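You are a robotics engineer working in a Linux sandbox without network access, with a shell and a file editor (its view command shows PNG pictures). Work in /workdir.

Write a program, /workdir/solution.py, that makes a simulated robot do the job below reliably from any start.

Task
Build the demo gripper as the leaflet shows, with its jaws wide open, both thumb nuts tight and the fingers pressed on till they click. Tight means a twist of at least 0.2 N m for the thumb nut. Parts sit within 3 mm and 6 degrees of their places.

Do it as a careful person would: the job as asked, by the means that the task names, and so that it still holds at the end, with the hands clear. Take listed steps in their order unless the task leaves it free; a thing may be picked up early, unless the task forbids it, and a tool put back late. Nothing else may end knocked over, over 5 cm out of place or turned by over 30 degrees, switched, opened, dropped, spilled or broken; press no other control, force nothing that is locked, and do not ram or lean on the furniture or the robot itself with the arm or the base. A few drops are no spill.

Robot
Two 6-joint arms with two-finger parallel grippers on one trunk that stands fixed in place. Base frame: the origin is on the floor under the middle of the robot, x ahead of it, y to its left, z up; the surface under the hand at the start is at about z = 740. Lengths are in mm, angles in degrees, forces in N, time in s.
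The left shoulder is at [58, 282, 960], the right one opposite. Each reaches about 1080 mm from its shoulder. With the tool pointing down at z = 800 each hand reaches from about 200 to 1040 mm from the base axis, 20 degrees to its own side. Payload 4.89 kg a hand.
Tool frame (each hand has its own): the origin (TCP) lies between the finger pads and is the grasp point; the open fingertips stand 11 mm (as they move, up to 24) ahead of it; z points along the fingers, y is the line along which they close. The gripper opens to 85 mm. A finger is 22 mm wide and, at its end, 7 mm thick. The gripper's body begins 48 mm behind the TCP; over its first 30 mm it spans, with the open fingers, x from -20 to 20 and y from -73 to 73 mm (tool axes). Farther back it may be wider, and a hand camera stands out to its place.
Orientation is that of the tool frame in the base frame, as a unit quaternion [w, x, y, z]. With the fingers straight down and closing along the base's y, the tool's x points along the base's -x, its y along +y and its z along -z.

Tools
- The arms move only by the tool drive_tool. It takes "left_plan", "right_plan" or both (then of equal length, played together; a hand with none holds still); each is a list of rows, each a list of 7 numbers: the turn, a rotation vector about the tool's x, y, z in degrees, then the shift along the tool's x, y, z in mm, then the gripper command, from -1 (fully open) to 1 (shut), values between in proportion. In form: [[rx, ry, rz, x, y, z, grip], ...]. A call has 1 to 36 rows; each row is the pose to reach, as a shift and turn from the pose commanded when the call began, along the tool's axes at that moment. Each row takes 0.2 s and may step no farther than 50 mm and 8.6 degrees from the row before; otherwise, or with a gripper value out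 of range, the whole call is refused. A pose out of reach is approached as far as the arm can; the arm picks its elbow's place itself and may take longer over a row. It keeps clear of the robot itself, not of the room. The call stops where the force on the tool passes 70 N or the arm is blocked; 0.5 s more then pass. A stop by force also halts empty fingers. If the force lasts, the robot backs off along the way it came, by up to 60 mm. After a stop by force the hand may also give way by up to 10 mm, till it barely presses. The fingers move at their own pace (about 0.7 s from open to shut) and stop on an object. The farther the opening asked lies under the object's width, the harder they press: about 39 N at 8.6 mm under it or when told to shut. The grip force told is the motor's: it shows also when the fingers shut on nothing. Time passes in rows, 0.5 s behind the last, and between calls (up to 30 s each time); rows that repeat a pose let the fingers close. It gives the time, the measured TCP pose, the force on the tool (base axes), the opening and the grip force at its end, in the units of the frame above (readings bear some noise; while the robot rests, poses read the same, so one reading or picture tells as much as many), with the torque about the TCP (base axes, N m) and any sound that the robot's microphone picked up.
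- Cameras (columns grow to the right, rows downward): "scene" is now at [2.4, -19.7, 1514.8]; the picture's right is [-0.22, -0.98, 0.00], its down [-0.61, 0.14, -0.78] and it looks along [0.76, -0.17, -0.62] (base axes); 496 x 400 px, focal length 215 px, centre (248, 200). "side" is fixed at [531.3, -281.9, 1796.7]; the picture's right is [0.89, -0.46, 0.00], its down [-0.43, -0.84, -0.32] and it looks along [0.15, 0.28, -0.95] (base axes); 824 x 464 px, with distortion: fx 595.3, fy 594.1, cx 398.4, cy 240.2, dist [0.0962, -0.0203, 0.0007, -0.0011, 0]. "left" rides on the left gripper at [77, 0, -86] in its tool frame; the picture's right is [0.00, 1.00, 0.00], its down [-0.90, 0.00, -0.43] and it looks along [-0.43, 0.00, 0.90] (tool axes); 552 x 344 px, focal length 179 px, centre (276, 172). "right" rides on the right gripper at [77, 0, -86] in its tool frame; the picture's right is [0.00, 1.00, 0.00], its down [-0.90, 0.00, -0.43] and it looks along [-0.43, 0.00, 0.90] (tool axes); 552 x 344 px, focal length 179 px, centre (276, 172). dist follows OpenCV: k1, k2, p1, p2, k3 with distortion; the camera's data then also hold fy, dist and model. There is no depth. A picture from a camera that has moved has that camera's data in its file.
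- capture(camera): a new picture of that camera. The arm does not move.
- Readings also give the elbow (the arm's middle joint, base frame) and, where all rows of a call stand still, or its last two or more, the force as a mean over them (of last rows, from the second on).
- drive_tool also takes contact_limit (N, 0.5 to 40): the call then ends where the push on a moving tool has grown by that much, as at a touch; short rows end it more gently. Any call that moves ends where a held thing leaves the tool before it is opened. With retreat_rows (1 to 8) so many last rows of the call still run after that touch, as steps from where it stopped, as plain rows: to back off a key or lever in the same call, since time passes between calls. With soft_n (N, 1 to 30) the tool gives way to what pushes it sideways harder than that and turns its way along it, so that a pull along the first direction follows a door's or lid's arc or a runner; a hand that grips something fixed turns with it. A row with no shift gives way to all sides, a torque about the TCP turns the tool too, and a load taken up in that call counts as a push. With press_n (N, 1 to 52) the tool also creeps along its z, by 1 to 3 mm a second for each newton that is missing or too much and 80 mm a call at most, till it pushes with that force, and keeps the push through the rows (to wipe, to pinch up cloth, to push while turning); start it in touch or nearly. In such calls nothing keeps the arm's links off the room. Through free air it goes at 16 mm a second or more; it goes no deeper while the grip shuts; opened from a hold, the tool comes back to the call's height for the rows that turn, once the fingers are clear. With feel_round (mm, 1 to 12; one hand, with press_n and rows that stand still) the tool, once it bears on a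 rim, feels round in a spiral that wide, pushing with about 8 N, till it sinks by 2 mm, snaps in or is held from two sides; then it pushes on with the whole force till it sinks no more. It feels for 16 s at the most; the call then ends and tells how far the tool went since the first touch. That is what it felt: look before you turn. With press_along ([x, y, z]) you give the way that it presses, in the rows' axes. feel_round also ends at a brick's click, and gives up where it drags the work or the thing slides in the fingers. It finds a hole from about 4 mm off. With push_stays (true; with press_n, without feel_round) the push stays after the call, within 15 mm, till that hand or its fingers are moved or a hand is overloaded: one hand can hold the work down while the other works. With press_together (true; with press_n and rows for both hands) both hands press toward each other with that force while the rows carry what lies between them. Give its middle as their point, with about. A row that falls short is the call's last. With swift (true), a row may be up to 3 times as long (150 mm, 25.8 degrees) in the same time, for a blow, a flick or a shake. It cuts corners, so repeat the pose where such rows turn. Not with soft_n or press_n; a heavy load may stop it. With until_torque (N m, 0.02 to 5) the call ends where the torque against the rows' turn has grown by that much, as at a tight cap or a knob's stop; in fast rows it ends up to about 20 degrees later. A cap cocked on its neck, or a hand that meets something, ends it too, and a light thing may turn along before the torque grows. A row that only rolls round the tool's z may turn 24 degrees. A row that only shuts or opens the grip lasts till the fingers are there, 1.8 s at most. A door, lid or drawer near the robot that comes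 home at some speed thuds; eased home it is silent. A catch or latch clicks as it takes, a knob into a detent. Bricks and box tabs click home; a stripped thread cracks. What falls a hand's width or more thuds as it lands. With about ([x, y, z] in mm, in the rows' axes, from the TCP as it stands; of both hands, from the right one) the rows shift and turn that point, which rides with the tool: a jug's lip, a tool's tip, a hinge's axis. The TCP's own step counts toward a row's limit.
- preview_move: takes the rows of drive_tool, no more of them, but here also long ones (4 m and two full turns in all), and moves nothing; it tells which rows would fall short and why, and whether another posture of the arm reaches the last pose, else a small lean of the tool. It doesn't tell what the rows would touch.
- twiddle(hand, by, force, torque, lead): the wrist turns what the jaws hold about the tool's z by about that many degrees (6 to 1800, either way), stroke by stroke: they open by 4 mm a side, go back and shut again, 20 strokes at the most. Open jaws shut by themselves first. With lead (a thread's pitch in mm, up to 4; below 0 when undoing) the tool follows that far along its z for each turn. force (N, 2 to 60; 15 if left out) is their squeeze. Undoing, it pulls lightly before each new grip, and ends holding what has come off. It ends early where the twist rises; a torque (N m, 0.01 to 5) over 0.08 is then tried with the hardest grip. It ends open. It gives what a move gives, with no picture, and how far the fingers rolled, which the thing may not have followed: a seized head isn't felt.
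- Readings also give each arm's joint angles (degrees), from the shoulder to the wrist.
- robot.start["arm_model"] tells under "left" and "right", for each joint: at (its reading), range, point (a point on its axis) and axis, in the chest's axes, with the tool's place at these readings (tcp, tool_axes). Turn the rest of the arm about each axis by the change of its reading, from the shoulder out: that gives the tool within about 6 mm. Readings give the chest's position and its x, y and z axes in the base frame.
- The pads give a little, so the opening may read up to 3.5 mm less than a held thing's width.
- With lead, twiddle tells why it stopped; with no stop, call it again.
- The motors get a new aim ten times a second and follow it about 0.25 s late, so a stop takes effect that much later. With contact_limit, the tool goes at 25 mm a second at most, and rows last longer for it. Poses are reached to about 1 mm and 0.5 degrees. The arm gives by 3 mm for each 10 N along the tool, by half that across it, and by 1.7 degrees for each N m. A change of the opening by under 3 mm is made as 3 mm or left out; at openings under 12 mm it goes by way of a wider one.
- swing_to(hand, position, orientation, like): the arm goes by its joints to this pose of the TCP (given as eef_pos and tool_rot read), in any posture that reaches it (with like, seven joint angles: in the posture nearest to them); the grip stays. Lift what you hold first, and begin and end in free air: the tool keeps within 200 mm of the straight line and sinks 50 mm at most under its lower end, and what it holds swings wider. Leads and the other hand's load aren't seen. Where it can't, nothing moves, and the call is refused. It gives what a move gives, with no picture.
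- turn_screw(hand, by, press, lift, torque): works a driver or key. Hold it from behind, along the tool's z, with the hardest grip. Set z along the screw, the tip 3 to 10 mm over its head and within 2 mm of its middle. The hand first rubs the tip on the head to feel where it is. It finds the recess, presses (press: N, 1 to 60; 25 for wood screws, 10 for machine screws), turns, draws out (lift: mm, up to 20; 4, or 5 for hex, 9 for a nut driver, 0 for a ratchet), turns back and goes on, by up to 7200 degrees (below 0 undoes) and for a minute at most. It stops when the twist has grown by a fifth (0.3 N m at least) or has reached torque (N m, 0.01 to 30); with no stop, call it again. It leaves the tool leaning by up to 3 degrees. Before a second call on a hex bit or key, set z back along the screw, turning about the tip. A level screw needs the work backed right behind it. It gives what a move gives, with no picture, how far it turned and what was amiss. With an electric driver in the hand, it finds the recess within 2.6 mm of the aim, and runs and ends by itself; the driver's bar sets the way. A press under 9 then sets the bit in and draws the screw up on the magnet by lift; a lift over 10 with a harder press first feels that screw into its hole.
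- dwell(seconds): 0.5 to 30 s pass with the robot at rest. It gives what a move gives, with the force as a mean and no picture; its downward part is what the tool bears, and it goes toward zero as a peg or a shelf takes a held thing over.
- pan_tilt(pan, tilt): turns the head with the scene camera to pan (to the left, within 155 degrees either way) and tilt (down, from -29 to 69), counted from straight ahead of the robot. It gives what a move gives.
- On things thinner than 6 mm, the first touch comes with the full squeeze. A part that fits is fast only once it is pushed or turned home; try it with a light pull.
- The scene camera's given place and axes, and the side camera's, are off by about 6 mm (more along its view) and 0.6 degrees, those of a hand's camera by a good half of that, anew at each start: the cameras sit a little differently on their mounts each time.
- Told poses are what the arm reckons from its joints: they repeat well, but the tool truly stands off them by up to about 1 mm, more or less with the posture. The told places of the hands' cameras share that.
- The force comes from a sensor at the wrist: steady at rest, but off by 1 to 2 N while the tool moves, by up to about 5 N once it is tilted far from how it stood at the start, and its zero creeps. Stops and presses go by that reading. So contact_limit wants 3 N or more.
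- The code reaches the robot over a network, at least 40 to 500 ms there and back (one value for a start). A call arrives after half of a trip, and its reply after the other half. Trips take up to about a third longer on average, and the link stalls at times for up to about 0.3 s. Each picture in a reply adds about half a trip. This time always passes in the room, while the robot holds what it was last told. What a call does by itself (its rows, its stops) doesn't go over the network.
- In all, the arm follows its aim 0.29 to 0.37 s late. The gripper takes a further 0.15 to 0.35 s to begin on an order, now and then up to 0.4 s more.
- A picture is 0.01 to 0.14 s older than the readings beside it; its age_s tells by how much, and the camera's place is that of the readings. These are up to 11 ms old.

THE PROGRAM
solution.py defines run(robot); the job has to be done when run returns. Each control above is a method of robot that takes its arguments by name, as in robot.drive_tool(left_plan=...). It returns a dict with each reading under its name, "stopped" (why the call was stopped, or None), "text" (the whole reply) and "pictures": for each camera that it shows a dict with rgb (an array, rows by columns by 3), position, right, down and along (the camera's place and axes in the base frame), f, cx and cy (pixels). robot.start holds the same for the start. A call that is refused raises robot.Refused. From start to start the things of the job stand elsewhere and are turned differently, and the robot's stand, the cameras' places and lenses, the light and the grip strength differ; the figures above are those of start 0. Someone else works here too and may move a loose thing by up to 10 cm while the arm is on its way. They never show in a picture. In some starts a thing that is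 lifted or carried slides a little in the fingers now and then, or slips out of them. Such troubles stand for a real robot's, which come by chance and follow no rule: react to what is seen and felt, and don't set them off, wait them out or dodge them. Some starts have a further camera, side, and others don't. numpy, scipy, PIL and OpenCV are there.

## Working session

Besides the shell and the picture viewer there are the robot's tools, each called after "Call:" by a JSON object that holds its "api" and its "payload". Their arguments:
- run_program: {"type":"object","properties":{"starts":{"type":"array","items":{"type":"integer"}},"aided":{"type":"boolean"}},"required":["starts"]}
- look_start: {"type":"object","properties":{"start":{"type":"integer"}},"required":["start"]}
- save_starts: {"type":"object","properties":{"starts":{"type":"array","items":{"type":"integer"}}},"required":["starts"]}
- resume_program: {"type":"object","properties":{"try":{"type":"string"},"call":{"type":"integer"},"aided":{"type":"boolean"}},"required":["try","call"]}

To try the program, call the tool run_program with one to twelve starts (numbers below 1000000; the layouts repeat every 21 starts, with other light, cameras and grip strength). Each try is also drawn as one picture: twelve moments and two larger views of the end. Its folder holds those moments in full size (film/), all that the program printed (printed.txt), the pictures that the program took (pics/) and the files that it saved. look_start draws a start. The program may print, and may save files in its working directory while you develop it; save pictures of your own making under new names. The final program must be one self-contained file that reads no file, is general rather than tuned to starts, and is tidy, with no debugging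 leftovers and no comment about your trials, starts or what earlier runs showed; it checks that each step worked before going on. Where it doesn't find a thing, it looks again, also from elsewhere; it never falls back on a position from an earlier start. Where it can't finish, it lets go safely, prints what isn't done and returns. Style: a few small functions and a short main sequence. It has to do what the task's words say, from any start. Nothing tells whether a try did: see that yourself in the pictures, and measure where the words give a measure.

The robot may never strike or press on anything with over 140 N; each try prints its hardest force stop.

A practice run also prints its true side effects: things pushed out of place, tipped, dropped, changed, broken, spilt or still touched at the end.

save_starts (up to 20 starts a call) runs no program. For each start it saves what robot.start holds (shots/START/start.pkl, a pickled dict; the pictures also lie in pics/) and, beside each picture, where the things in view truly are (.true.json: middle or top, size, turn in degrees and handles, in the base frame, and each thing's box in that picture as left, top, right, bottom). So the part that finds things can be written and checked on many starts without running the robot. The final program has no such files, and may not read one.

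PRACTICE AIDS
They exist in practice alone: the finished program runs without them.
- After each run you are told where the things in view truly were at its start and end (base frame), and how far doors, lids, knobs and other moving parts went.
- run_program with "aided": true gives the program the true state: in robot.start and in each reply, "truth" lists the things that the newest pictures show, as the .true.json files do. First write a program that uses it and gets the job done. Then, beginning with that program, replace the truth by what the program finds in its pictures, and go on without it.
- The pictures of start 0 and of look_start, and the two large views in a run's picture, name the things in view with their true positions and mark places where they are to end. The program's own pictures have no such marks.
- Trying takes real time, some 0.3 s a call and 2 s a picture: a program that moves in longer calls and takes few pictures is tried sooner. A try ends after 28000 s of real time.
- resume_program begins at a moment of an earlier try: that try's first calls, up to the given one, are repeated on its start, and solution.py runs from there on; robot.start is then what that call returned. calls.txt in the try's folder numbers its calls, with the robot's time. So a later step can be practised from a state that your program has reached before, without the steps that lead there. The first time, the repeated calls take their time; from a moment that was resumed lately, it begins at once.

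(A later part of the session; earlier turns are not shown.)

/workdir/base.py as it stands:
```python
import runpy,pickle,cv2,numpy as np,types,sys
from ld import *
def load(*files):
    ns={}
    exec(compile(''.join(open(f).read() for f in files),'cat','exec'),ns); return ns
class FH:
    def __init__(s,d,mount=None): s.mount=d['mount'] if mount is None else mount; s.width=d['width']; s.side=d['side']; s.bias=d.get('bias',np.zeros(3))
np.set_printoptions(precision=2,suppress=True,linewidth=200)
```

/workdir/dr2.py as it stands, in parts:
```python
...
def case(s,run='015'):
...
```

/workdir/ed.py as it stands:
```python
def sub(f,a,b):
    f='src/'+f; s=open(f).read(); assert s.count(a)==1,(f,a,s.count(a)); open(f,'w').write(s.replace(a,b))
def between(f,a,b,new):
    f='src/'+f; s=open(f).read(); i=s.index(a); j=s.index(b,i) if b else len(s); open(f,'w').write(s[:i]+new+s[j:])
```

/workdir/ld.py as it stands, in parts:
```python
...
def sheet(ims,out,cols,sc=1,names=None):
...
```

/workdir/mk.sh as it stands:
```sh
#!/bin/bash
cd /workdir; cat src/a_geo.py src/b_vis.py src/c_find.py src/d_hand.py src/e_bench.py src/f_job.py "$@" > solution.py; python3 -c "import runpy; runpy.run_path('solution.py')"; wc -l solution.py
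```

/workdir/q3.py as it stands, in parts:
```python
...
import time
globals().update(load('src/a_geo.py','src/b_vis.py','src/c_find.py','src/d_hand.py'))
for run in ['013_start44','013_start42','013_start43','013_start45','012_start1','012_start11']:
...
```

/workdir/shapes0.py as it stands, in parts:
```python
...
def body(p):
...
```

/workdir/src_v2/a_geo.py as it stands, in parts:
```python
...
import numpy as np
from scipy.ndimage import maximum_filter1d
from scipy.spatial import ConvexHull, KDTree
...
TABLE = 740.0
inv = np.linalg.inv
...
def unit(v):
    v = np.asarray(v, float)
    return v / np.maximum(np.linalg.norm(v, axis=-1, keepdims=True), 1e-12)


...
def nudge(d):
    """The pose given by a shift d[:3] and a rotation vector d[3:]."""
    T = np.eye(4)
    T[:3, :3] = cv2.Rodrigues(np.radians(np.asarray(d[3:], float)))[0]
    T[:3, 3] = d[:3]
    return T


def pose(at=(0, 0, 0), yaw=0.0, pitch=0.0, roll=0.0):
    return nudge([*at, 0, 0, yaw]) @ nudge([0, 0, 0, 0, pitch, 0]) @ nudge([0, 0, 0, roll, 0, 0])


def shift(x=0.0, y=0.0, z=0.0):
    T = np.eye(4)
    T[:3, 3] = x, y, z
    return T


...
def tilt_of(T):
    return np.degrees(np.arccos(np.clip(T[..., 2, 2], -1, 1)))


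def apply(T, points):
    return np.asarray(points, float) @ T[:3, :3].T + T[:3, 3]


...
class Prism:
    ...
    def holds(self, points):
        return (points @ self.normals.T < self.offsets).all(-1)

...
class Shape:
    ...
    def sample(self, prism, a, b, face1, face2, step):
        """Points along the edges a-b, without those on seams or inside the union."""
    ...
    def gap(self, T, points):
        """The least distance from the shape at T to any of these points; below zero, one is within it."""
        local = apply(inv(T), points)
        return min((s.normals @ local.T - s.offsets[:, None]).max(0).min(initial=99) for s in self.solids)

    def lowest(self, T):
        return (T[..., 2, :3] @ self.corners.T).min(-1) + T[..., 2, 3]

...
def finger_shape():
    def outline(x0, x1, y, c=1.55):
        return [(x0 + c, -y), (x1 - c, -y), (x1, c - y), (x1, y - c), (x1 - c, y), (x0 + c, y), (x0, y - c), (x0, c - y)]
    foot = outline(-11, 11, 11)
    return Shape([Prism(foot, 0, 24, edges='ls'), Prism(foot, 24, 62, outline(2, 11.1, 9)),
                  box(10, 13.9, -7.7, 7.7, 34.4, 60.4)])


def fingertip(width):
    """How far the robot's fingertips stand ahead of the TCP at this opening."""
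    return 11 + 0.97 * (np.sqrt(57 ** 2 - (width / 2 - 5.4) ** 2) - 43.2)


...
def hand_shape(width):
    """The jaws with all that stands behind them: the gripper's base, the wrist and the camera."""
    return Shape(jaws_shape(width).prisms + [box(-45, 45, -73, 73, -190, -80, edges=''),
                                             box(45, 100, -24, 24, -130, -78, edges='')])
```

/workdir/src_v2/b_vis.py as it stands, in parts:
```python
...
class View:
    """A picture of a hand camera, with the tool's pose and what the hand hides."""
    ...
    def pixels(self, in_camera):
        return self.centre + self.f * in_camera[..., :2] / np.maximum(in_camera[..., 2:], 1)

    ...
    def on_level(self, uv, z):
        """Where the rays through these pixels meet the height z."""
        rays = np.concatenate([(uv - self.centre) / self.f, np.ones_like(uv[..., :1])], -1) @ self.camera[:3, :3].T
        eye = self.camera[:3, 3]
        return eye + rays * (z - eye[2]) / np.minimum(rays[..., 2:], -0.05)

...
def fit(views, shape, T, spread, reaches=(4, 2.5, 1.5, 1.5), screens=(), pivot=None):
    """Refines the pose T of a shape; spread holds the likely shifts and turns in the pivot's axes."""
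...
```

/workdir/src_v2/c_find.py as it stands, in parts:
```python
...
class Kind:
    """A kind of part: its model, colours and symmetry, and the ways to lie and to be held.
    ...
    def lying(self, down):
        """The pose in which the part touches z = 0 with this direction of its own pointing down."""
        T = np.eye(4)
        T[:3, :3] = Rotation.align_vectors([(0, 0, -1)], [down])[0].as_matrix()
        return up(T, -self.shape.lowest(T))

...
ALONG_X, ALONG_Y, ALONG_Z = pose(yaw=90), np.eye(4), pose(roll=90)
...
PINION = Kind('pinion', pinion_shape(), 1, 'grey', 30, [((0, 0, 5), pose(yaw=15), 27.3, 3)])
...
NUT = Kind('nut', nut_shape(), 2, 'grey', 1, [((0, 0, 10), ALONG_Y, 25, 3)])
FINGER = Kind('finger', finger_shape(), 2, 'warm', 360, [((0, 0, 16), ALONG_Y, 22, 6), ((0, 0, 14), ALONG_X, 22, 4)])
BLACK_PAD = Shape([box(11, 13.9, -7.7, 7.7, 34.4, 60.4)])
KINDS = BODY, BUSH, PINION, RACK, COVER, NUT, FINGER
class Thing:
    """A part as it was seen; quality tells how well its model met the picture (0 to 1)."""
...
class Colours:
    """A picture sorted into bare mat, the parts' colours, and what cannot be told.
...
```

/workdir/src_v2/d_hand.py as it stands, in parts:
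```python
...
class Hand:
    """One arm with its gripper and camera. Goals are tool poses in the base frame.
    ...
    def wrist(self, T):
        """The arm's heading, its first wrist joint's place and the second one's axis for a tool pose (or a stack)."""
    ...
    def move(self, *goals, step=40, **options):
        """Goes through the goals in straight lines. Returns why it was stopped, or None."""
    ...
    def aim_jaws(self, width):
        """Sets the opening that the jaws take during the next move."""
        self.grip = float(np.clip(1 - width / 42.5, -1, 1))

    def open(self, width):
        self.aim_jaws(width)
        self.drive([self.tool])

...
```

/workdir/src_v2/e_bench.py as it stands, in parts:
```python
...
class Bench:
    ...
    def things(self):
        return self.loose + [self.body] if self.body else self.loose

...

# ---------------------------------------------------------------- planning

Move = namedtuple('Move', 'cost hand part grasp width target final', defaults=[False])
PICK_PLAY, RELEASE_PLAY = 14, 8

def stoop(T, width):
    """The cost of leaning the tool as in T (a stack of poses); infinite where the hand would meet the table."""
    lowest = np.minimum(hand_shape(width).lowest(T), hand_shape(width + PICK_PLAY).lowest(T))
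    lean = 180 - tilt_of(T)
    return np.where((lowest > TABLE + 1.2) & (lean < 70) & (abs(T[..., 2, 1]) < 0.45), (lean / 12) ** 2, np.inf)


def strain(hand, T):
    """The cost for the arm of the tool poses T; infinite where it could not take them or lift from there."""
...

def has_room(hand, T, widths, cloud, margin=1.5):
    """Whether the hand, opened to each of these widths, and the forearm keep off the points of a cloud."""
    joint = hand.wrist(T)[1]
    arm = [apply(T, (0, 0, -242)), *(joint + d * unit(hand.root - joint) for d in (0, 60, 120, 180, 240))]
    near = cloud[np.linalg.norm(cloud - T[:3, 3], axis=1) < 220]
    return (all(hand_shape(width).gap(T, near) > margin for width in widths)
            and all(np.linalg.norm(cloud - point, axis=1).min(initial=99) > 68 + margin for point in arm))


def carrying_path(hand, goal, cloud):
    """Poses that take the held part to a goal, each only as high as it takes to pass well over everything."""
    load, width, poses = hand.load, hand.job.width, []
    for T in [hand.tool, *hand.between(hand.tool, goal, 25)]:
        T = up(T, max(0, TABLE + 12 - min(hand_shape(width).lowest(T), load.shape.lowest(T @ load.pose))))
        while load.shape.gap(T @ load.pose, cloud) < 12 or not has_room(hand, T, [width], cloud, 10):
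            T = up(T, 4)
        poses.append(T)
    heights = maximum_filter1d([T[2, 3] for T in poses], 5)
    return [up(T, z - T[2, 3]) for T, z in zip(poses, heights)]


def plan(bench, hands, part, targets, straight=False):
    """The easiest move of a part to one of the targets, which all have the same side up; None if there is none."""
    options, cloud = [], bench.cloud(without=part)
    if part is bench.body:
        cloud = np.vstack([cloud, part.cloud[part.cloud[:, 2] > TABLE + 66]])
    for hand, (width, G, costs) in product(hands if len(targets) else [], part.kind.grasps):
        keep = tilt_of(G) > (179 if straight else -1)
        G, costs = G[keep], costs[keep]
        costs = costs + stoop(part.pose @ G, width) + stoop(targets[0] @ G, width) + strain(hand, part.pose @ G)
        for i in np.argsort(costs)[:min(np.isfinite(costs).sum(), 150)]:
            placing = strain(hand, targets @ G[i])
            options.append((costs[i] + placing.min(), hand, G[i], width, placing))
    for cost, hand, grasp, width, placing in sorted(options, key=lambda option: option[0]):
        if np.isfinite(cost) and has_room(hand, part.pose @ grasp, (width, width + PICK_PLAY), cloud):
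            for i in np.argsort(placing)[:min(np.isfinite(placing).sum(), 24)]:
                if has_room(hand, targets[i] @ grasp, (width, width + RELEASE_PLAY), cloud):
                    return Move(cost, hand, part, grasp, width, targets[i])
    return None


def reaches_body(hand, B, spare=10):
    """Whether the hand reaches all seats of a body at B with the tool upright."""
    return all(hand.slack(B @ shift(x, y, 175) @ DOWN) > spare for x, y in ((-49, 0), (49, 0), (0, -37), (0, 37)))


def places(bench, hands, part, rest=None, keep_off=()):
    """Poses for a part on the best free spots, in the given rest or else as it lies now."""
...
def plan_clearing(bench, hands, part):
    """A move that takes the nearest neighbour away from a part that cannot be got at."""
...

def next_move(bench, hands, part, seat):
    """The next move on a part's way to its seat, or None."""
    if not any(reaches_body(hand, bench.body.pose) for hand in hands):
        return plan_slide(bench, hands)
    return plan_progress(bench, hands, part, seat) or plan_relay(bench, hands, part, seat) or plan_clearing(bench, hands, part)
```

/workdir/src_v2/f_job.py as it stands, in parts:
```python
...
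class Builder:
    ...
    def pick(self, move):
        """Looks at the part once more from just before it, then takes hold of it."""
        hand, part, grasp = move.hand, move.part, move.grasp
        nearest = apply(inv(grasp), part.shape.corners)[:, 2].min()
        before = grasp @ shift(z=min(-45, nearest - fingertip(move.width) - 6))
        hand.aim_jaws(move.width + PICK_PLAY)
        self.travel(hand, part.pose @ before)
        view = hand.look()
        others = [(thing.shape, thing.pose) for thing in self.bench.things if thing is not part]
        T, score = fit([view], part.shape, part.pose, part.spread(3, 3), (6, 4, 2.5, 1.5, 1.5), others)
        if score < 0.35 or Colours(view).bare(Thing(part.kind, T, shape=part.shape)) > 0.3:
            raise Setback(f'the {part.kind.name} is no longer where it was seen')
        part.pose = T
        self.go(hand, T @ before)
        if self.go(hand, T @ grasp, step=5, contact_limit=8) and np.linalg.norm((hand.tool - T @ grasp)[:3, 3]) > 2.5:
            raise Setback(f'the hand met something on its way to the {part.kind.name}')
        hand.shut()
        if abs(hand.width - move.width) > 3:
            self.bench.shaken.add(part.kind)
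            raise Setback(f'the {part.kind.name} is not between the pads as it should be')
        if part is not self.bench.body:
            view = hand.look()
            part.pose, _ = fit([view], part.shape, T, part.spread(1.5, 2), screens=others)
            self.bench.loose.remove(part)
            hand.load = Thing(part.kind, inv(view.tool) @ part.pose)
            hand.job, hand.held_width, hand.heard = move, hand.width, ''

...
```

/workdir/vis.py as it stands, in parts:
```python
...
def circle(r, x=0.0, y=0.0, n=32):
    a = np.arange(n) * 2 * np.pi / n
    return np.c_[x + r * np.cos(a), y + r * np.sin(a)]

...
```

View /workdir/v/s.png

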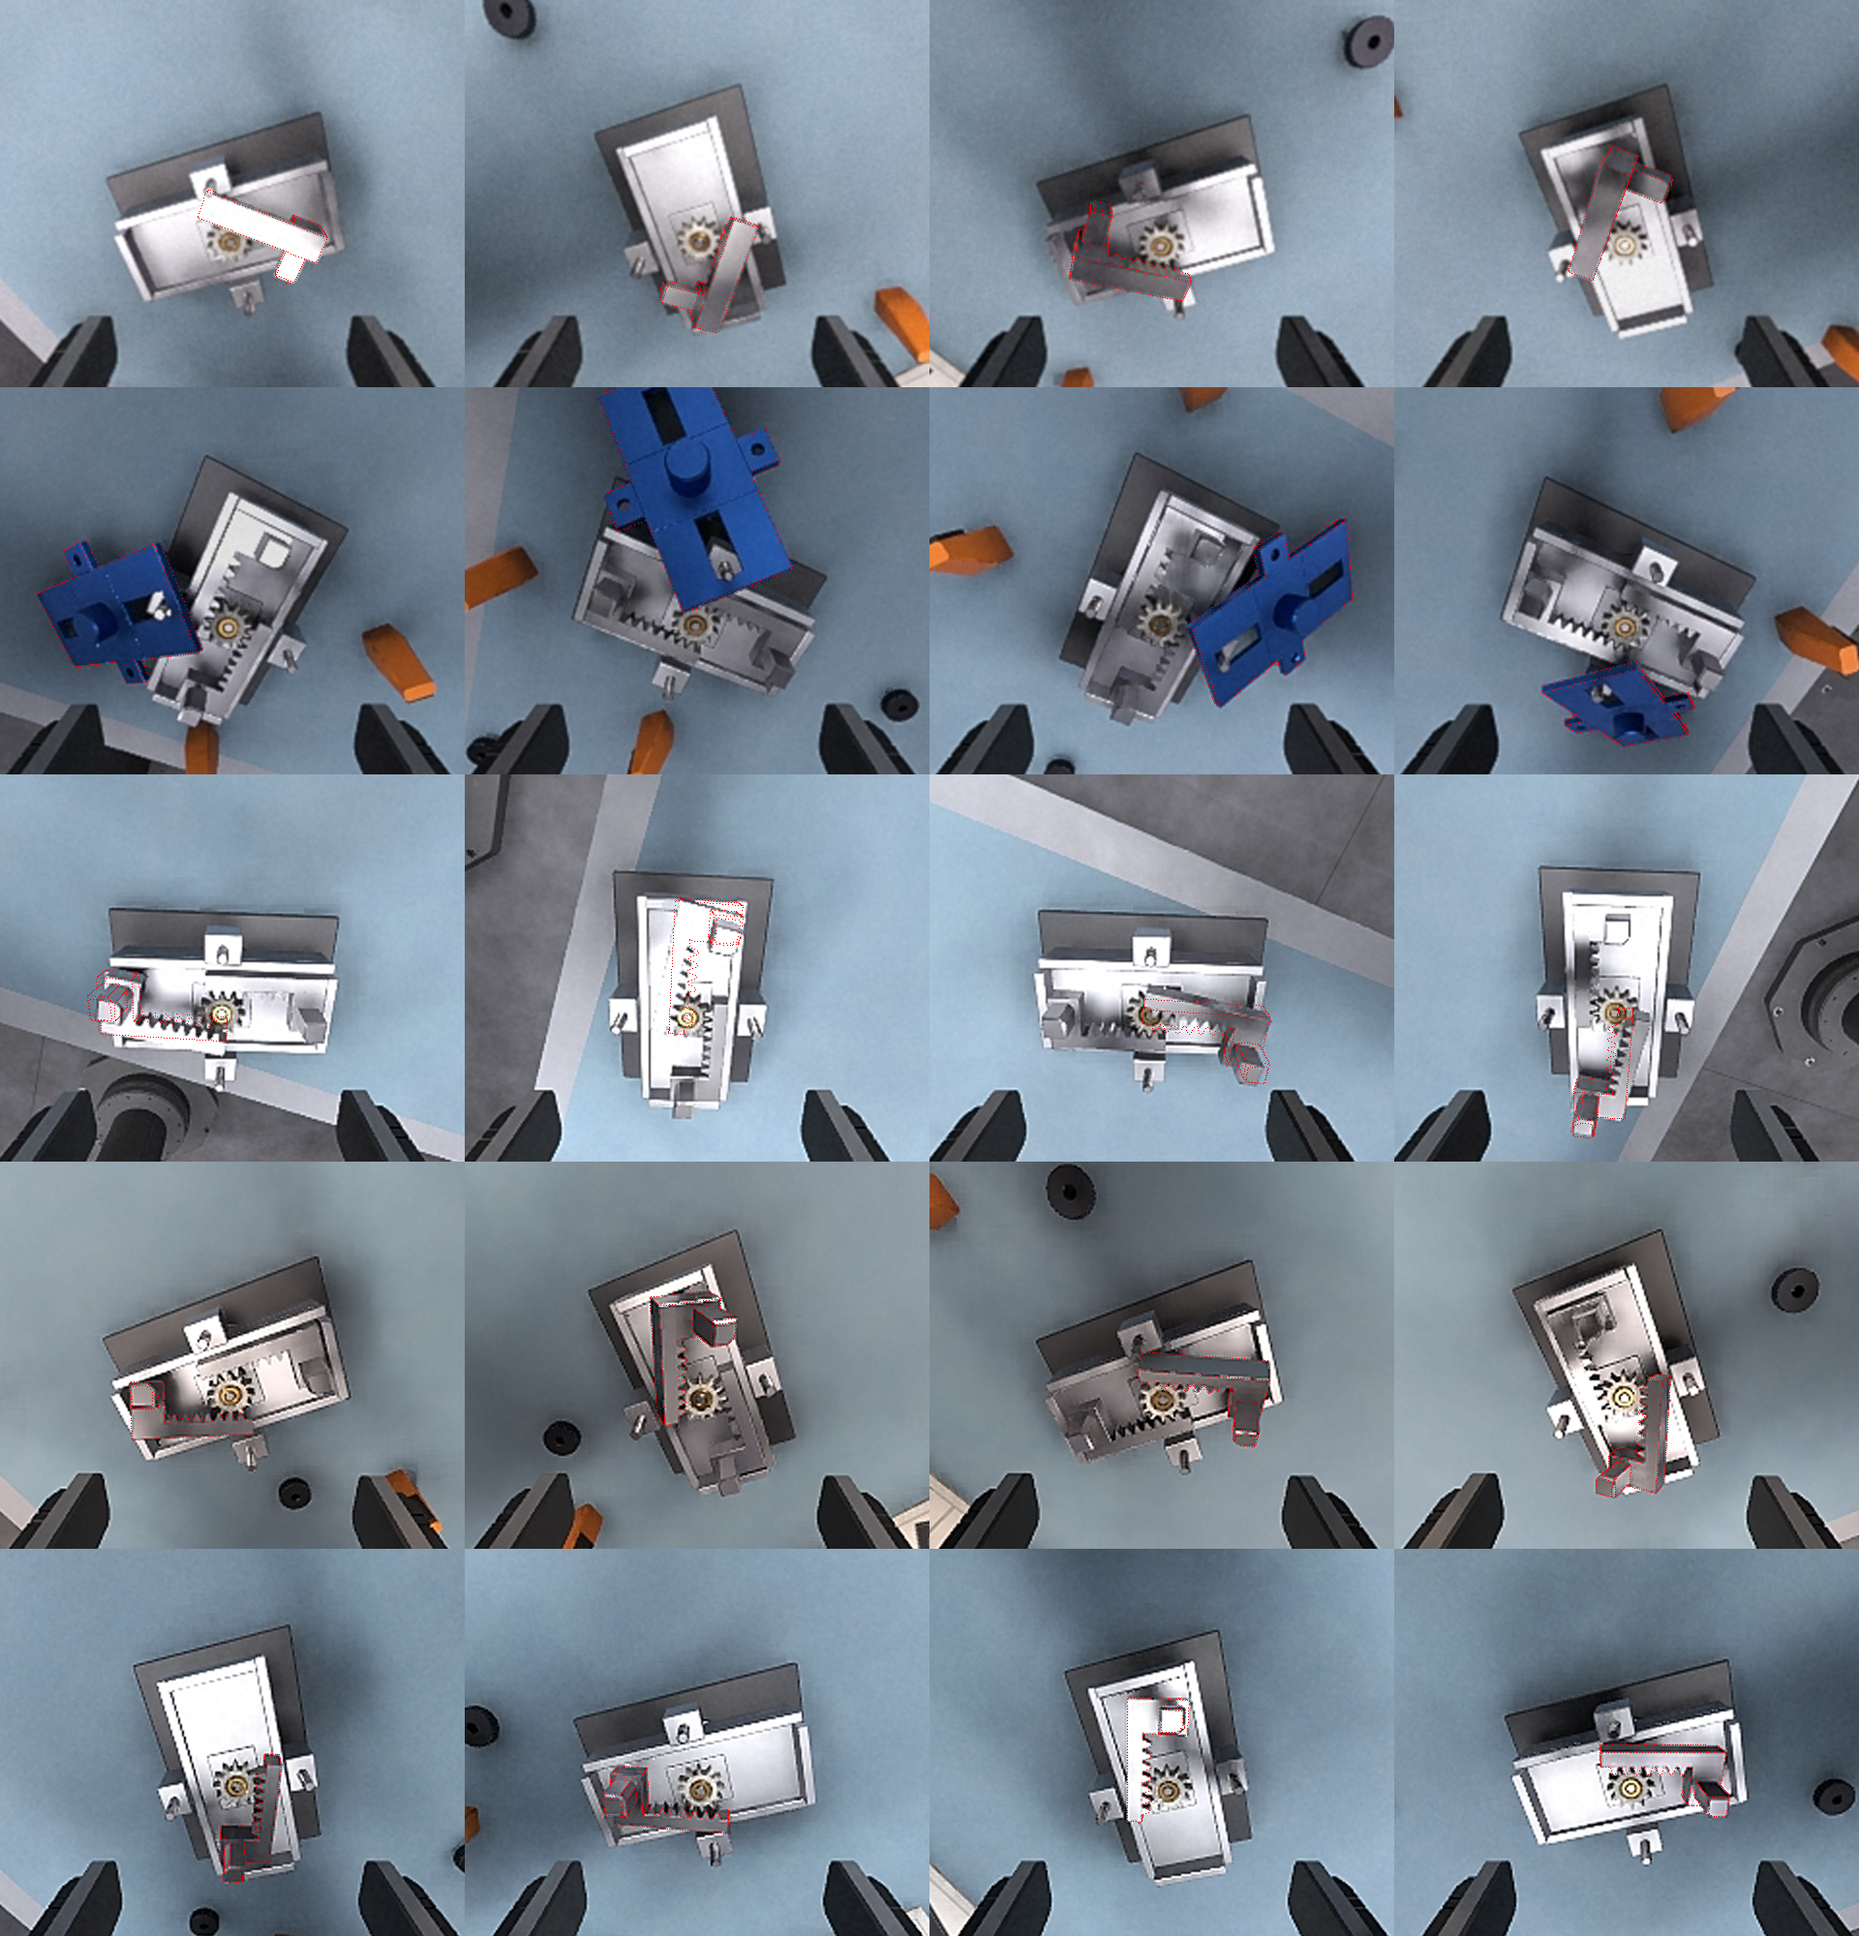

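```bash
cd /workdir && cat > e3.py <<'E'
from ed import *
sub('a_geo.py','from scipy.ndimage import maximum_filter1d','from scipy.ndimage import gaussian_filter, maximum_filter1d')
sub('e_bench.py','''

# ---------------------------------------------------------------- planning
''','''

# ---------------------------------------------------------------- finding a part that has fallen on the body

def changes(view, old, camera):
    """How much each pixel that is not bare mat differs (0 to 1) from an older view, taken from this camera pose."""
    colours = Colours(view)
    level = view.on_level(np.dstack(np.indices(colours.mat.shape)[::-1]), TABLE + 52)
    warped = View.sample(old.rgb, old.pixels(apply(inv(camera), level)))
    new, was = (np.log(cv2.GaussianBlur(rgb, (0, 0), 0.8) + 15) for rgb in (view.rgb, warped))
    was += np.median(new - was, (0, 1))
    excess = np.maximum(new - cv2.dilate(was, None), cv2.erode(was, None) - new).max(2)
    return np.clip(excess / 0.15, 0, 1) * (colours.clear & ~colours.mat)


class Stray:
    """The search for a part on or against the body, by what has changed since the album's pictures.

    The views keep only their new edges. worth tells, for each cell of a grid in the
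    body's frame, how likely something new fills it; it is negative where the body is.
    """

    def __init__(self, bench, views, kind):
        self.body, self.views, self.kind = bench.body, views, kind
        self.grid = np.moveaxis(np.mgrid[-180:180:2.5, -160:160:2.5, -10:180:2.5], 0, -1)
        self.worth = np.zeros(self.grid.shape[:3])
        for view, (old, tool) in zip(views, bench.album):
            changed = changes(view, old, self.body.pose @ tool @ old.hand.mount)
            uv = view.pixels(apply(inv(view.camera) @ self.body.pose, self.grid))
            self.worth += View.sample(changed, uv.reshape(len(uv), -1, 2)).reshape(uv.shape[:3]) / len(views)
            view.slopes = [slope * cv2.dilate(changed, None, iterations=2)[..., None] for slope in view.slopes]
        self.worth = np.where(self.grid[..., 2] > 0, self.worth ** 2, -0.5)
        self.worth[self.cells(self.body.shape.filling(1.5))] = -0.5
        filling = kind.shape.filling(kind.shape.radius / 9)
        self.filling = filling[::1 + len(filling) // 130]

    def cells(self, points):
        index = np.clip(np.round((points - self.grid[0, 0, 0]) / 2.5), 0, np.array(self.worth.shape) - 1)
        return tuple(np.moveaxis(index.astype(int), -1, 0))

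    def fill(self, points):
        return self.worth[self.cells(points)].mean(-1)

    def rough_poses(self):
        """The poses, of many that are turned every way, in which the part fills the likeliest lump best."""
        radius, poses = self.kind.shape.radius, []
        near = (abs(self.grid[..., :2]) < np.add((75, 50), 0.7 * radius)).all(-1)
        lump = self.grid.reshape(-1, 3)[np.argmax(gaussian_filter(self.worth.clip(0), radius / 7.5) * near)]
        spots = lump + np.mgrid[-4:5, -4:5, -6:7:2].reshape(3, -1).T * max(1.5, radius / 11)
        for turn in Rotation.random(150 if self.kind.round else 2000, 0).as_rotvec(degrees=True):
            T = nudge([0, 0, 0, *turn]) @ shift(*-self.filling.mean(0))
            fills = self.fill(spots[:, None] + apply(T, self.filling))
            poses.append((fills.max(), self.body.pose @ shift(*spots[fills.argmax()]) @ T))
        return [T for _, T in sorted(poses, key=lambda found: -found[0])[:150]]

    def refined(self, T, screens=()):
        """The part fitted from a pose, and the evidence for it."""
        shape = self.kind.shape
        T, score = fit(self.views, shape, T, [3, 3, 4, 8, 8, 8], (5, 3, 2, 1.5), screens)
        quality = score * max(0, self.fill(apply(inv(self.body.pose) @ T, self.filling))) ** 0.5
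        edges = sum(len(view.outline(shape, inv(view.camera) @ T, screens)[0]) for view in self.views)
        return Thing(self.kind, T, quality), quality * edges ** 0.3 * (self.kind is not PINION or tilt_of(T) < 100)

    def search(self):
        """The part where it lies, or None. The best fits are jolted and fitted again a few times."""
        found, random = [self.refined(T) for T in self.rough_poses()], np.random.default_rng(0)
        for count in 16, 8, 4:
            starts = []
            for thing, _ in sorted(found, key=lambda option: -option[1])[:count]:
                middle = shift(*thing.middle)
                jolts = random.normal(size=(64 // count, 6)) * (2.5, 2.5, 3, 8, 8, 8)
                starts += [thing.pose] + [middle @ nudge(jolt) @ inv(middle) @ thing.pose for jolt in jolts]
            found = [self.refined(T, [(self.body.shape, self.body.pose)]) for T in starts]
        best, _ = max(found, key=lambda option: option[1])
        return best if best.quality > 0.25 else None


# ---------------------------------------------------------------- planning
''')
E
python3 e3.py; cat > dr3.py <<'E'
import sys,time
from dr2 import *
def draw(v,shape,T,sc=2):
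    im=cv2.resize(v.rgb[...,::-1].astype(np.uint8),None,fx=sc,fy=sc,interpolation=cv2.INTER_CUBIC)
    for p in v.outline(shape,inv(v.camera)@T)[1]: cv2.circle(im,tuple(int(x) for x in (p+.5)*sc),0,(0,0,255),-1)
    return im[40*sc:240*sc,156*sc:396*sc]
if __name__=='__main__':
    ims=[]
    for s in sys.argv[2:]:
        b,new,kind,tr=case(s); t0=time.time()
        t=Stray(b,new,kind).search()
        print(s,kind.name,tr,'->',t and (apply(inv(b.body.pose),t.middle).round(1),round(tilt_of(t.pose)),round(t.quality,2)),round(time.time()-t0),flush=True)
        if t: ims+=[draw(v,kind.shape,t.pose) for v in new]; pickle.dump(t.pose,open(f'v/stray{s}.pkl','wb'))
    sheet(ims,sys.argv[1],4)
E
export OMP_NUM_THREADS=1 OPENBLAS_NUM_THREADS=1; python3 dr3.py v/s.png 57 58 61 64 65 > o1.txt & python3 dr3.py v/s2.png 59 60 62 63 66 67 68 > o2.txt; wait; cat o1.txt o2.txt
```

```text
57 rack (array([-14.3 ,   2.85,  59.  ]), 85, 132.0) -> (array([-14.6,   2.1,  59. ]), 85, np.float64(0.53)) 44
58 cover (array([ 35.05, -70.13,  45.  ]), 32, -43.0) -> (array([ 34.9, -69.9,  45.9]), 32, np.float64(0.76)) 63
61 rack (array([28.75, -3.64, 77.  ]), 1, -83.0) -> (array([28.2, -3. , 77.7]), 1, np.float64(0.47)) 47
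64 rack (array([19.86, -3.69, 67.  ]), 26, -32.0) -> (array([20. , -3.5, 68. ]), 26, np.float64(0.66)) 50
65 rack (array([-18.61,  -1.03,  66.  ]), 6, 55.0) -> (array([-18.9,  -2.1,  66.4]), 6, np.float64(0.63)) 37
59 pinion (array([-0.56, -0.85, 53.  ]), 0, 79.0) -> (array([-7. , -6.3, 54.6]), 94, np.float64(0.36)) 23
60 pinion (array([31.73, -4.76, 49.  ]), 0, 113.0) -> (array([32.8, -4.8, 50.2]), 4, np.float64(0.58)) 22
62 finger (array([-41.08,  27.06,  95.  ]), 0, 100.0) -> (array([-40.2,  25.8,  96.1]), 0, np.float64(0.51)) 49
63 bush (array([-9.3 , -9.86, 52.  ]), 0, 106.0) -> (array([-9.3, -9.4, 52.7]), 5, np.float64(0.72)) 14
66 nut (array([-26.1 , -12.78,  72.  ]), 180, -149.0) -> (array([-25.5, -13.1,  72.2]), 177, np.float64(0.71)) 25
67 pinion (array([36.5 , -4.59, 49.  ]), 0, 53.0) -> (array([36.5, -3.6, 50. ]), 3, np.float64(0.46)) 19
68 pinion (array([ 8.99, 12.15, 57.  ]), 47, -136.0) -> (array([ 8.8, 10.4, 58. ]), 47, np.float64(0.42)) 22
```

```bash
cd /workdir && cat > e3.py <<'E'
from ed import *
sub('e_bench.py','''        self.filling = filling[::1 + len(filling) // 130]
''','''        for hole in set(kind.shape.prisms) - set(kind.shape.solids):
            filling = filling[~hole.holds(filling)]
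        self.filling = filling[::1 + len(filling) // 130]
''')
sub('e_bench.py','''        for turn in Rotation.random(150 if self.kind.round else 2000, 0).as_rotvec(degrees=True):
            T = nudge([0, 0, 0, *turn]) @ shift(*-self.filling.mean(0))
            fills = self.fill(spots[:, None] + apply(T, self.filling))
            poses.append((fills.max(), self.body.pose @ shift(*spots[fills.argmax()]) @ T))
''','''        for turn in Rotation.random(300 if self.kind.round else 2000, 0).as_rotvec(degrees=True):
            T = nudge([0, 0, 0, *turn]) @ shift(*-self.filling.mean(0))
            if self.kind is not PINION or tilt_of(T) < 95:
                fills = self.fill(spots[:, None] + apply(T, self.filling))
                poses.append((fills.max(), self.body.pose @ shift(*spots[fills.argmax()]) @ T))
''')
sub('e_bench.py'," * edges ** 0.3 * (self.kind is not PINION or tilt_of(T) < 100)"," * edges ** 0.3")
# play
sub('e_bench.py',"""Move = namedtuple('Move', 'cost hand part grasp width target final', defaults=[False])
PICK_PLAY, RELEASE_PLAY = 14, 8""","""Move = namedtuple('Move', 'hand part grasp width play target final', defaults=[False])
PICK_PLAY, RELEASE_PLAY, LEAST_PLAY = 14, 8, 5""")
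sub('e_bench.py',"def plan(bench, hands, part, targets, straight=False):","def plan(bench, hands, part, targets, straight=False, play=PICK_PLAY):")
sub('e_bench.py',"(width, width + PICK_PLAY), cloud):","(width, width + play), cloud):")
sub('e_bench.py',"return Move(cost, hand, part, grasp, width, targets[i])","return Move(hand, part, grasp, width, play, targets[i])")
sub('e_bench.py','''def next_move(''','''def plan_rescue(bench, hands, part):
    """A move that takes a fallen part off the body and lays it on the mat, upright if that can be done."""
    rests = [*part.kind.rests, part.kind.lying(-part.pose[2, :3])]
    moves = (plan(bench, hands, part, places(bench, hands, part, rest), play=play)
             for play in (PICK_PLAY, RELEASE_PLAY, LEAST_PLAY) for rest in rests)
    return next(filter(None, moves), None) or plan_clearing(bench, hands, part)


def next_move(''')
sub('f_job.py',"hand.aim_jaws(move.width + PICK_PLAY)","hand.aim_jaws(move.width + move.play)")
E
python3 e3.py; export OMP_NUM_THREADS=1 OPENBLAS_NUM_THREADS=1; python3 dr3.py v/s.png 59 60 63 > o1.txt & python3 dr3.py v/s2.png 66 67 68 > o2.txt; wait; cat o1.txt o2.txt; sed -n 1,25p p3.py
```

```text
59 pinion (array([-0.56, -0.85, 53.  ]), 0, 79.0) -> (array([-0.1,  0.2, 54.3]), 1, np.float64(0.4)) 21
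60 pinion (array([31.73, -4.76, 49.  ]), 0, 113.0) -> (array([32.7, -4.8, 50.1]), 3, np.float64(0.58)) 21
63 bush (array([-9.3 , -9.86, 52.  ]), 0, 106.0) -> (array([-9.2, -9.4, 52.7]), 4, np.float64(0.71)) 13
66 nut (array([-26.1 , -12.78,  72.  ]), 180, -149.0) -> (array([-25.5, -13.1,  72.2]), 177, np.float64(0.7)) 20
67 pinion (array([36.5 , -4.59, 49.  ]), 0, 53.0) -> (array([36.7, -3.3, 50.1]), 4, np.float64(0.52)) 20
68 pinion (array([ 8.99, 12.15, 57.  ]), 47, -136.0) -> (array([ 8.7, 10.4, 57.9]), 47, np.float64(0.41)) 18
from p1 import *
rng=np.random.default_rng(0)
for n,(k,S) in enumerate(SEATS):
  if n not in (0,2): continue
  for ri,rest in enumerate(k.rests[1:]):
    res=[]
    for trial in range(5):
        b,hands=setup(int(rng.choice([0,2,4,5,6,7,8,9,11,14,15,17,18,19])))
        for k2,S2 in SEATS[:n]:
            b.built.append(Thing(k2,S2))
            if b.of(k2): b.loose.remove(b.of(k2)[0])
        b.body.shape=b.assembly()
        if not b.of(k): continue
        p=b.of(k)[0]; t=rng.uniform(0,0.5); xy=p.pose[:2,3]*(1-t)+t*b.body.pose[:2,3]
        p.pose=pose((*xy,TABLE),rng.uniform(0,360))@rest
        if KDTree(b.cloud(without=p)[:,:2]).query(p.cloud[:,:2])[0].min()<3: continue
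        t0=time.time(); res.append(' '.join(job(b,hands,k,S,p)).replace(k.name+':','')+f' ({time.time()-t0:.0f}s)')
    print(k.name,round(tilt_of(rest)),rest[2,:3].round(1),' | '.join(res),flush=True)
```

```bash
cd /workdir && sed -n 1,30p p1.py; cat > dr4.py <<'E'
import sys,time
from dr2 import *
class R: start=pickle.load(open('shots/0/start.pkl','rb'))
for s in sys.argv[1:]:
    b,new,kind,tr=case(s); hands=[Hand(R,x) for x in ('left','right')]
    b.mat=np.array([(560,-480),(1020,-480),(1020,480),(560,480)],np.float32)
    p=Thing(kind,pickle.load(open(f'v/stray{s}.pkl','rb'))); b.loose=[p]; t0=time.time()
    m=plan_rescue(b,hands,p)
    print(s,kind.name,tr,m and (m.part.kind.name,m.hand.side,m.width,m.play,'lean',round(180-tilt_of(m.part.pose@m.grasp)),round(180-tilt_of(m.target@m.grasp)),'target tilt',round(tilt_of(m.target)),'tip',apply(m.grasp,(0,0,fingertip(m.width))).round(1)),round(time.time()-t0),flush=True)
E
export OMP_NUM_THREADS=1 OPENBLAS_NUM_THREADS=1; python3 dr4.py 57 58 61 64 65 62 > o1.txt & python3 dr4.py 59 60 63 66 67 68 > o2.txt; wait; cat o1.txt o2.txt
```

```text
from base import *
import time,json,sys
globals().update(load('src/a_geo.py','src/b_vis.py','src/c_find.py','src/d_hand.py','src/e_bench.py'))
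NAMES = {'gripper body':BODY,'flanged bush':BUSH,'pinion gear':PINION,'jaw rack':RACK,'gripper cover':COVER,'thumb nut':NUT,'gripper finger':FINGER}
class R: pass
def setup(s):
    R.start=pickle.load(open(f'shots/{s}/start.pkl','rb')); hands=[Hand(R,x) for x in('left','right')]
    th={}
    for f in glob.glob(f'shots/{s}/pics/*.true.json')+glob.glob(f'shots/{s+21}/pics/*.true.json'):
        for t in json.load(open(f))['things']:
            if t['name'] in NAMES: th[(t['name'],tuple(t['centre']))]=t
    b=Bench()
    for t in th.values():
        k=NAMES[t['name']]; T=pose((*t['centre'][:2],TABLE),t['yaw'])@shift(*{'rack':(-25,7),'finger':(-1.5,0)}.get(k.name,(0,0)))
        if any(apart(T,o.pose)<5 for o in b.things): continue
        if k is BODY: b.body=Thing(k,T)
        else: b.loose.append(Thing(k,T))
    b.mat=np.array([(590,-520),(1050,-520),(1050,520),(590,520)],np.float32)
    return b,hands
SEATS=[(BUSH,shift(z=47)),(PINION,shift(z=49)),(RACK,pose((-49,0,45))),(RACK,pose((49,0,45),180)),(COVER,shift(z=60)),(NUT,shift(0,37.1,65)),(NUT,shift(0,-37.1,65)),(FINGER,pose((-49,0,65.5))),(FINGER,pose((49,0,65.5),180))]
def D(m): 
    a=m.part.pose@m.grasp; c=m.target@m.grasp
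    return f"{m.hand.side[0]}{180-tilt_of(a):.0f}/{180-tilt_of(c):.0f}"
def job(b,hands,k,S,p):
    out=[]
    for i in range(8):
        m=next_move(b,hands,p,S)
        if not m: out.append(k.name+' NONE'); break
        if m.final: out.append(m.hand.side[0]); break
        out.append(f"{m.part.kind.name}:{D(m)}:{apart(m.part.pose,m.target):.0f}"); m.part.pose=m.target
57 rack (array([-14.3 ,   2.85,  59.  ]), 85, 132.0) ('rack', 'right', 15, 14, 'lean', 7, 8, 'target tilt', 90, 'tip', array([  1. , -10.1,   7.5])) 2
58 cover (array([ 35.05, -70.13,  45.  ]), 32, -43.0) ('cover', 'left', 22, 14, 'lean', 18, 15, 'target tilt', 0, 'tip', array([-1.4,  0. ,  7.2])) 1
61 rack (array([28.75, -3.64, 77.  ]), 1, -83.0) ('rack', 'left', 12, 14, 'lean', 1, 0, 'target tilt', 0, 'tip', array([ 0.,  0., 19.])) 0
64 rack (array([19.86, -3.69, 67.  ]), 26, -32.0) ('rack', 'right', 12, 14, 'lean', 9, 22, 'target tilt', 0, 'tip', array([ 0. ,  2.3, 19.5])) 0
65 rack (array([-18.61,  -1.03,  66.  ]), 6, 55.0) ('rack', 'right', 12, 14, 'lean', 6, 0, 'target tilt', 0, 'tip', array([ 0.,  0., 19.])) 0
62 finger (array([-41.08,  27.06,  95.  ]), 0, 100.0) ('body', 'left', 58, 14, 'lean', 15, 15, 'target tilt', 0, 'tip', array([25.4,  0. , 26.3])) 7
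59 pinion (array([-0.56, -0.85, 53.  ]), 0, 79.0) ('pinion', 'left', 27.3, 14, 'lean', 1, 0, 'target tilt', 0, 'tip', array([ 0., -0.,  2.])) 0
60 pinion (array([31.73, -4.76, 49.  ]), 0, 113.0) ('body', 'right', 58, 14, 'lean', 0, 0, 'target tilt', 0, 'tip', array([-28.,   0.,  26.])) 4
63 bush (array([-9.3 , -9.86, 52.  ]), 0, 106.0) ('body', 'right', 58, 14, 'lean', 0, 0, 'target tilt', 0, 'tip', array([-28.,   0.,  26.])) 6
66 nut (array([-26.1 , -12.78,  72.  ]), 180, -149.0) ('nut', 'right', 25, 14, 'lean', 3, 0, 'target tilt', 180, 'tip', array([ 0. ,  0. , 11.5])) 1
67 pinion (array([36.5 , -4.59, 49.  ]), 0, 53.0) ('body', 'right', 58, 14, 'lean', 0, 0, 'target tilt', 0, 'tip', array([-28.,   0.,  26.])) 4
68 pinion (array([ 8.99, 12.15, 57.  ]), 47, -136.0) ('pinion', 'left', 27.3, 14, 'lean', 25, 22, 'target tilt', 0, 'tip', array([-0.,  0.,  5.])) 0
```

```bash
cd /workdir && cat > e3.py <<'E'
from ed import *
sub('c_find.py',"""FINGER = Kind('finger', finger_shape(), 2, 'warm', 360, [((0, 0, 16), ALONG_Y, 22, 6), ((0, 0, 14), ALONG_X, 22, 4)])""",
"""FINGER = Kind('finger', finger_shape(), 2, 'warm', 360, [
    ((0, 0, 16), ALONG_Y, 22, 6), ((0, 0, 14), ALONG_X, 22, 4), ((2, 0, 32), ALONG_Y, 21.5, 6)])""")
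between('e_bench.py','def has_room','def carrying_path','''def has_room(hand, T, widths, cloud, margin=1.5):
    """Whether the hand, opened to each of these widths, and the forearm keep off the points of a cloud."""
    joint = hand.wrist(T)[1]
    arm = [apply(T, (0, 0, -242)), *(joint + d * unit(hand.root - joint) for d in (0, 60, 120, 180, 240))]
    near = cloud[cloud[:, 2] > min(hand_shape(width).lowest(T) for width in widths) - 2 * margin]
    near = near[np.linalg.norm(near - T[:3, 3], axis=1) < 220]
    return (all(hand_shape(width).gap(T, near) > margin for width in widths)
            and all(np.linalg.norm(cloud - point, axis=1).min(initial=99) > 68 + margin for point in arm))


''')
between('e_bench.py','def plan(','def reaches_body','''def plan(bench, hands, part, targets, straight=False, play=PICK_PLAY, margin=1.5):
    """The easiest move of a part to one of the targets, which all have the same side up; None if there is none.

    The jaws come down opened by play beyond the part, and keep the margin from other things.
    """
    options, cloud = [], bench.cloud(without=part)
    if part is bench.body:
        cloud = np.vstack([cloud, part.cloud[part.cloud[:, 2] > TABLE + 66]])
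    for hand, (width, G, costs) in product(hands if len(targets) else [], part.kind.grasps):
        keep = tilt_of(G) > (179 if straight else -1)
        G, costs = G[keep], costs[keep]
        costs = costs + stoop(part.pose @ G, width) + stoop(targets[0] @ G, width) + strain(hand, part.pose @ G)
        for i in np.argsort(costs)[:min(np.isfinite(costs).sum(), 150 if play == PICK_PLAY else 1000)]:
            placing = strain(hand, targets @ G[i])
            options.append((costs[i] + placing.min(), hand, G[i], width, placing))
    for cost, hand, grasp, width, placing in sorted(options, key=lambda option: option[0]):
        if np.isfinite(cost) and has_room(hand, part.pose @ grasp, (width, width + play), cloud, margin):
            for i in np.argsort(placing)[:min(np.isfinite(placing).sum(), 24)]:
                if has_room(hand, targets[i] @ grasp, (width, width + RELEASE_PLAY), cloud):
                    return Move(hand, part, grasp, width, play, targets[i])
    return None


''')
sub('e_bench.py','''rest), play=play)
             for play in (PICK_PLAY, RELEASE_PLAY, LEAST_PLAY) for rest in rests)''','''rest), play=play, margin=margin)
             for play, margin in ((PICK_PLAY, 1.5), (8, 1.5), (8, 0), (5, -0.5)) for rest in rests)''')
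sub('e_bench.py',"PICK_PLAY, RELEASE_PLAY, LEAST_PLAY = 14, 8, 5","PICK_PLAY, RELEASE_PLAY = 14, 8")
E
python3 e3.py
export OMP_NUM_THREADS=1 OPENBLAS_NUM_THREADS=1; python3 dr4.py 62 60 > o1.txt & python3 dr4.py 63 67 > o2.txt; wait; cat o1.txt o2.txt
```

```text
62 finger (array([-41.08,  27.06,  95.  ]), 0, 100.0) ('finger', 'left', 21.5, 14, 'lean', 0, 0, 'target tilt', 0, 'tip', array([ 2.,  0., 26.])) 1
60 pinion (array([31.73, -4.76, 49.  ]), 0, 113.0) ('pinion', 'left', 27.3, 8, 'lean', 3, 0, 'target tilt', 0, 'tip', array([0., 0., 5.])) 5
63 bush (array([-9.3 , -9.86, 52.  ]), 0, 106.0) ('bush', 'right', 12, 8, 'lean', 4, 0, 'target tilt', 0, 'tip', array([-0.,  0.,  6.])) 9
67 pinion (array([36.5 , -4.59, 49.  ]), 0, 53.0) ('pinion', 'left', 27.3, 8, 'lean', 4, 8, 'target tilt', 0, 'tip', array([ 0., -0.,  5.])) 5
```

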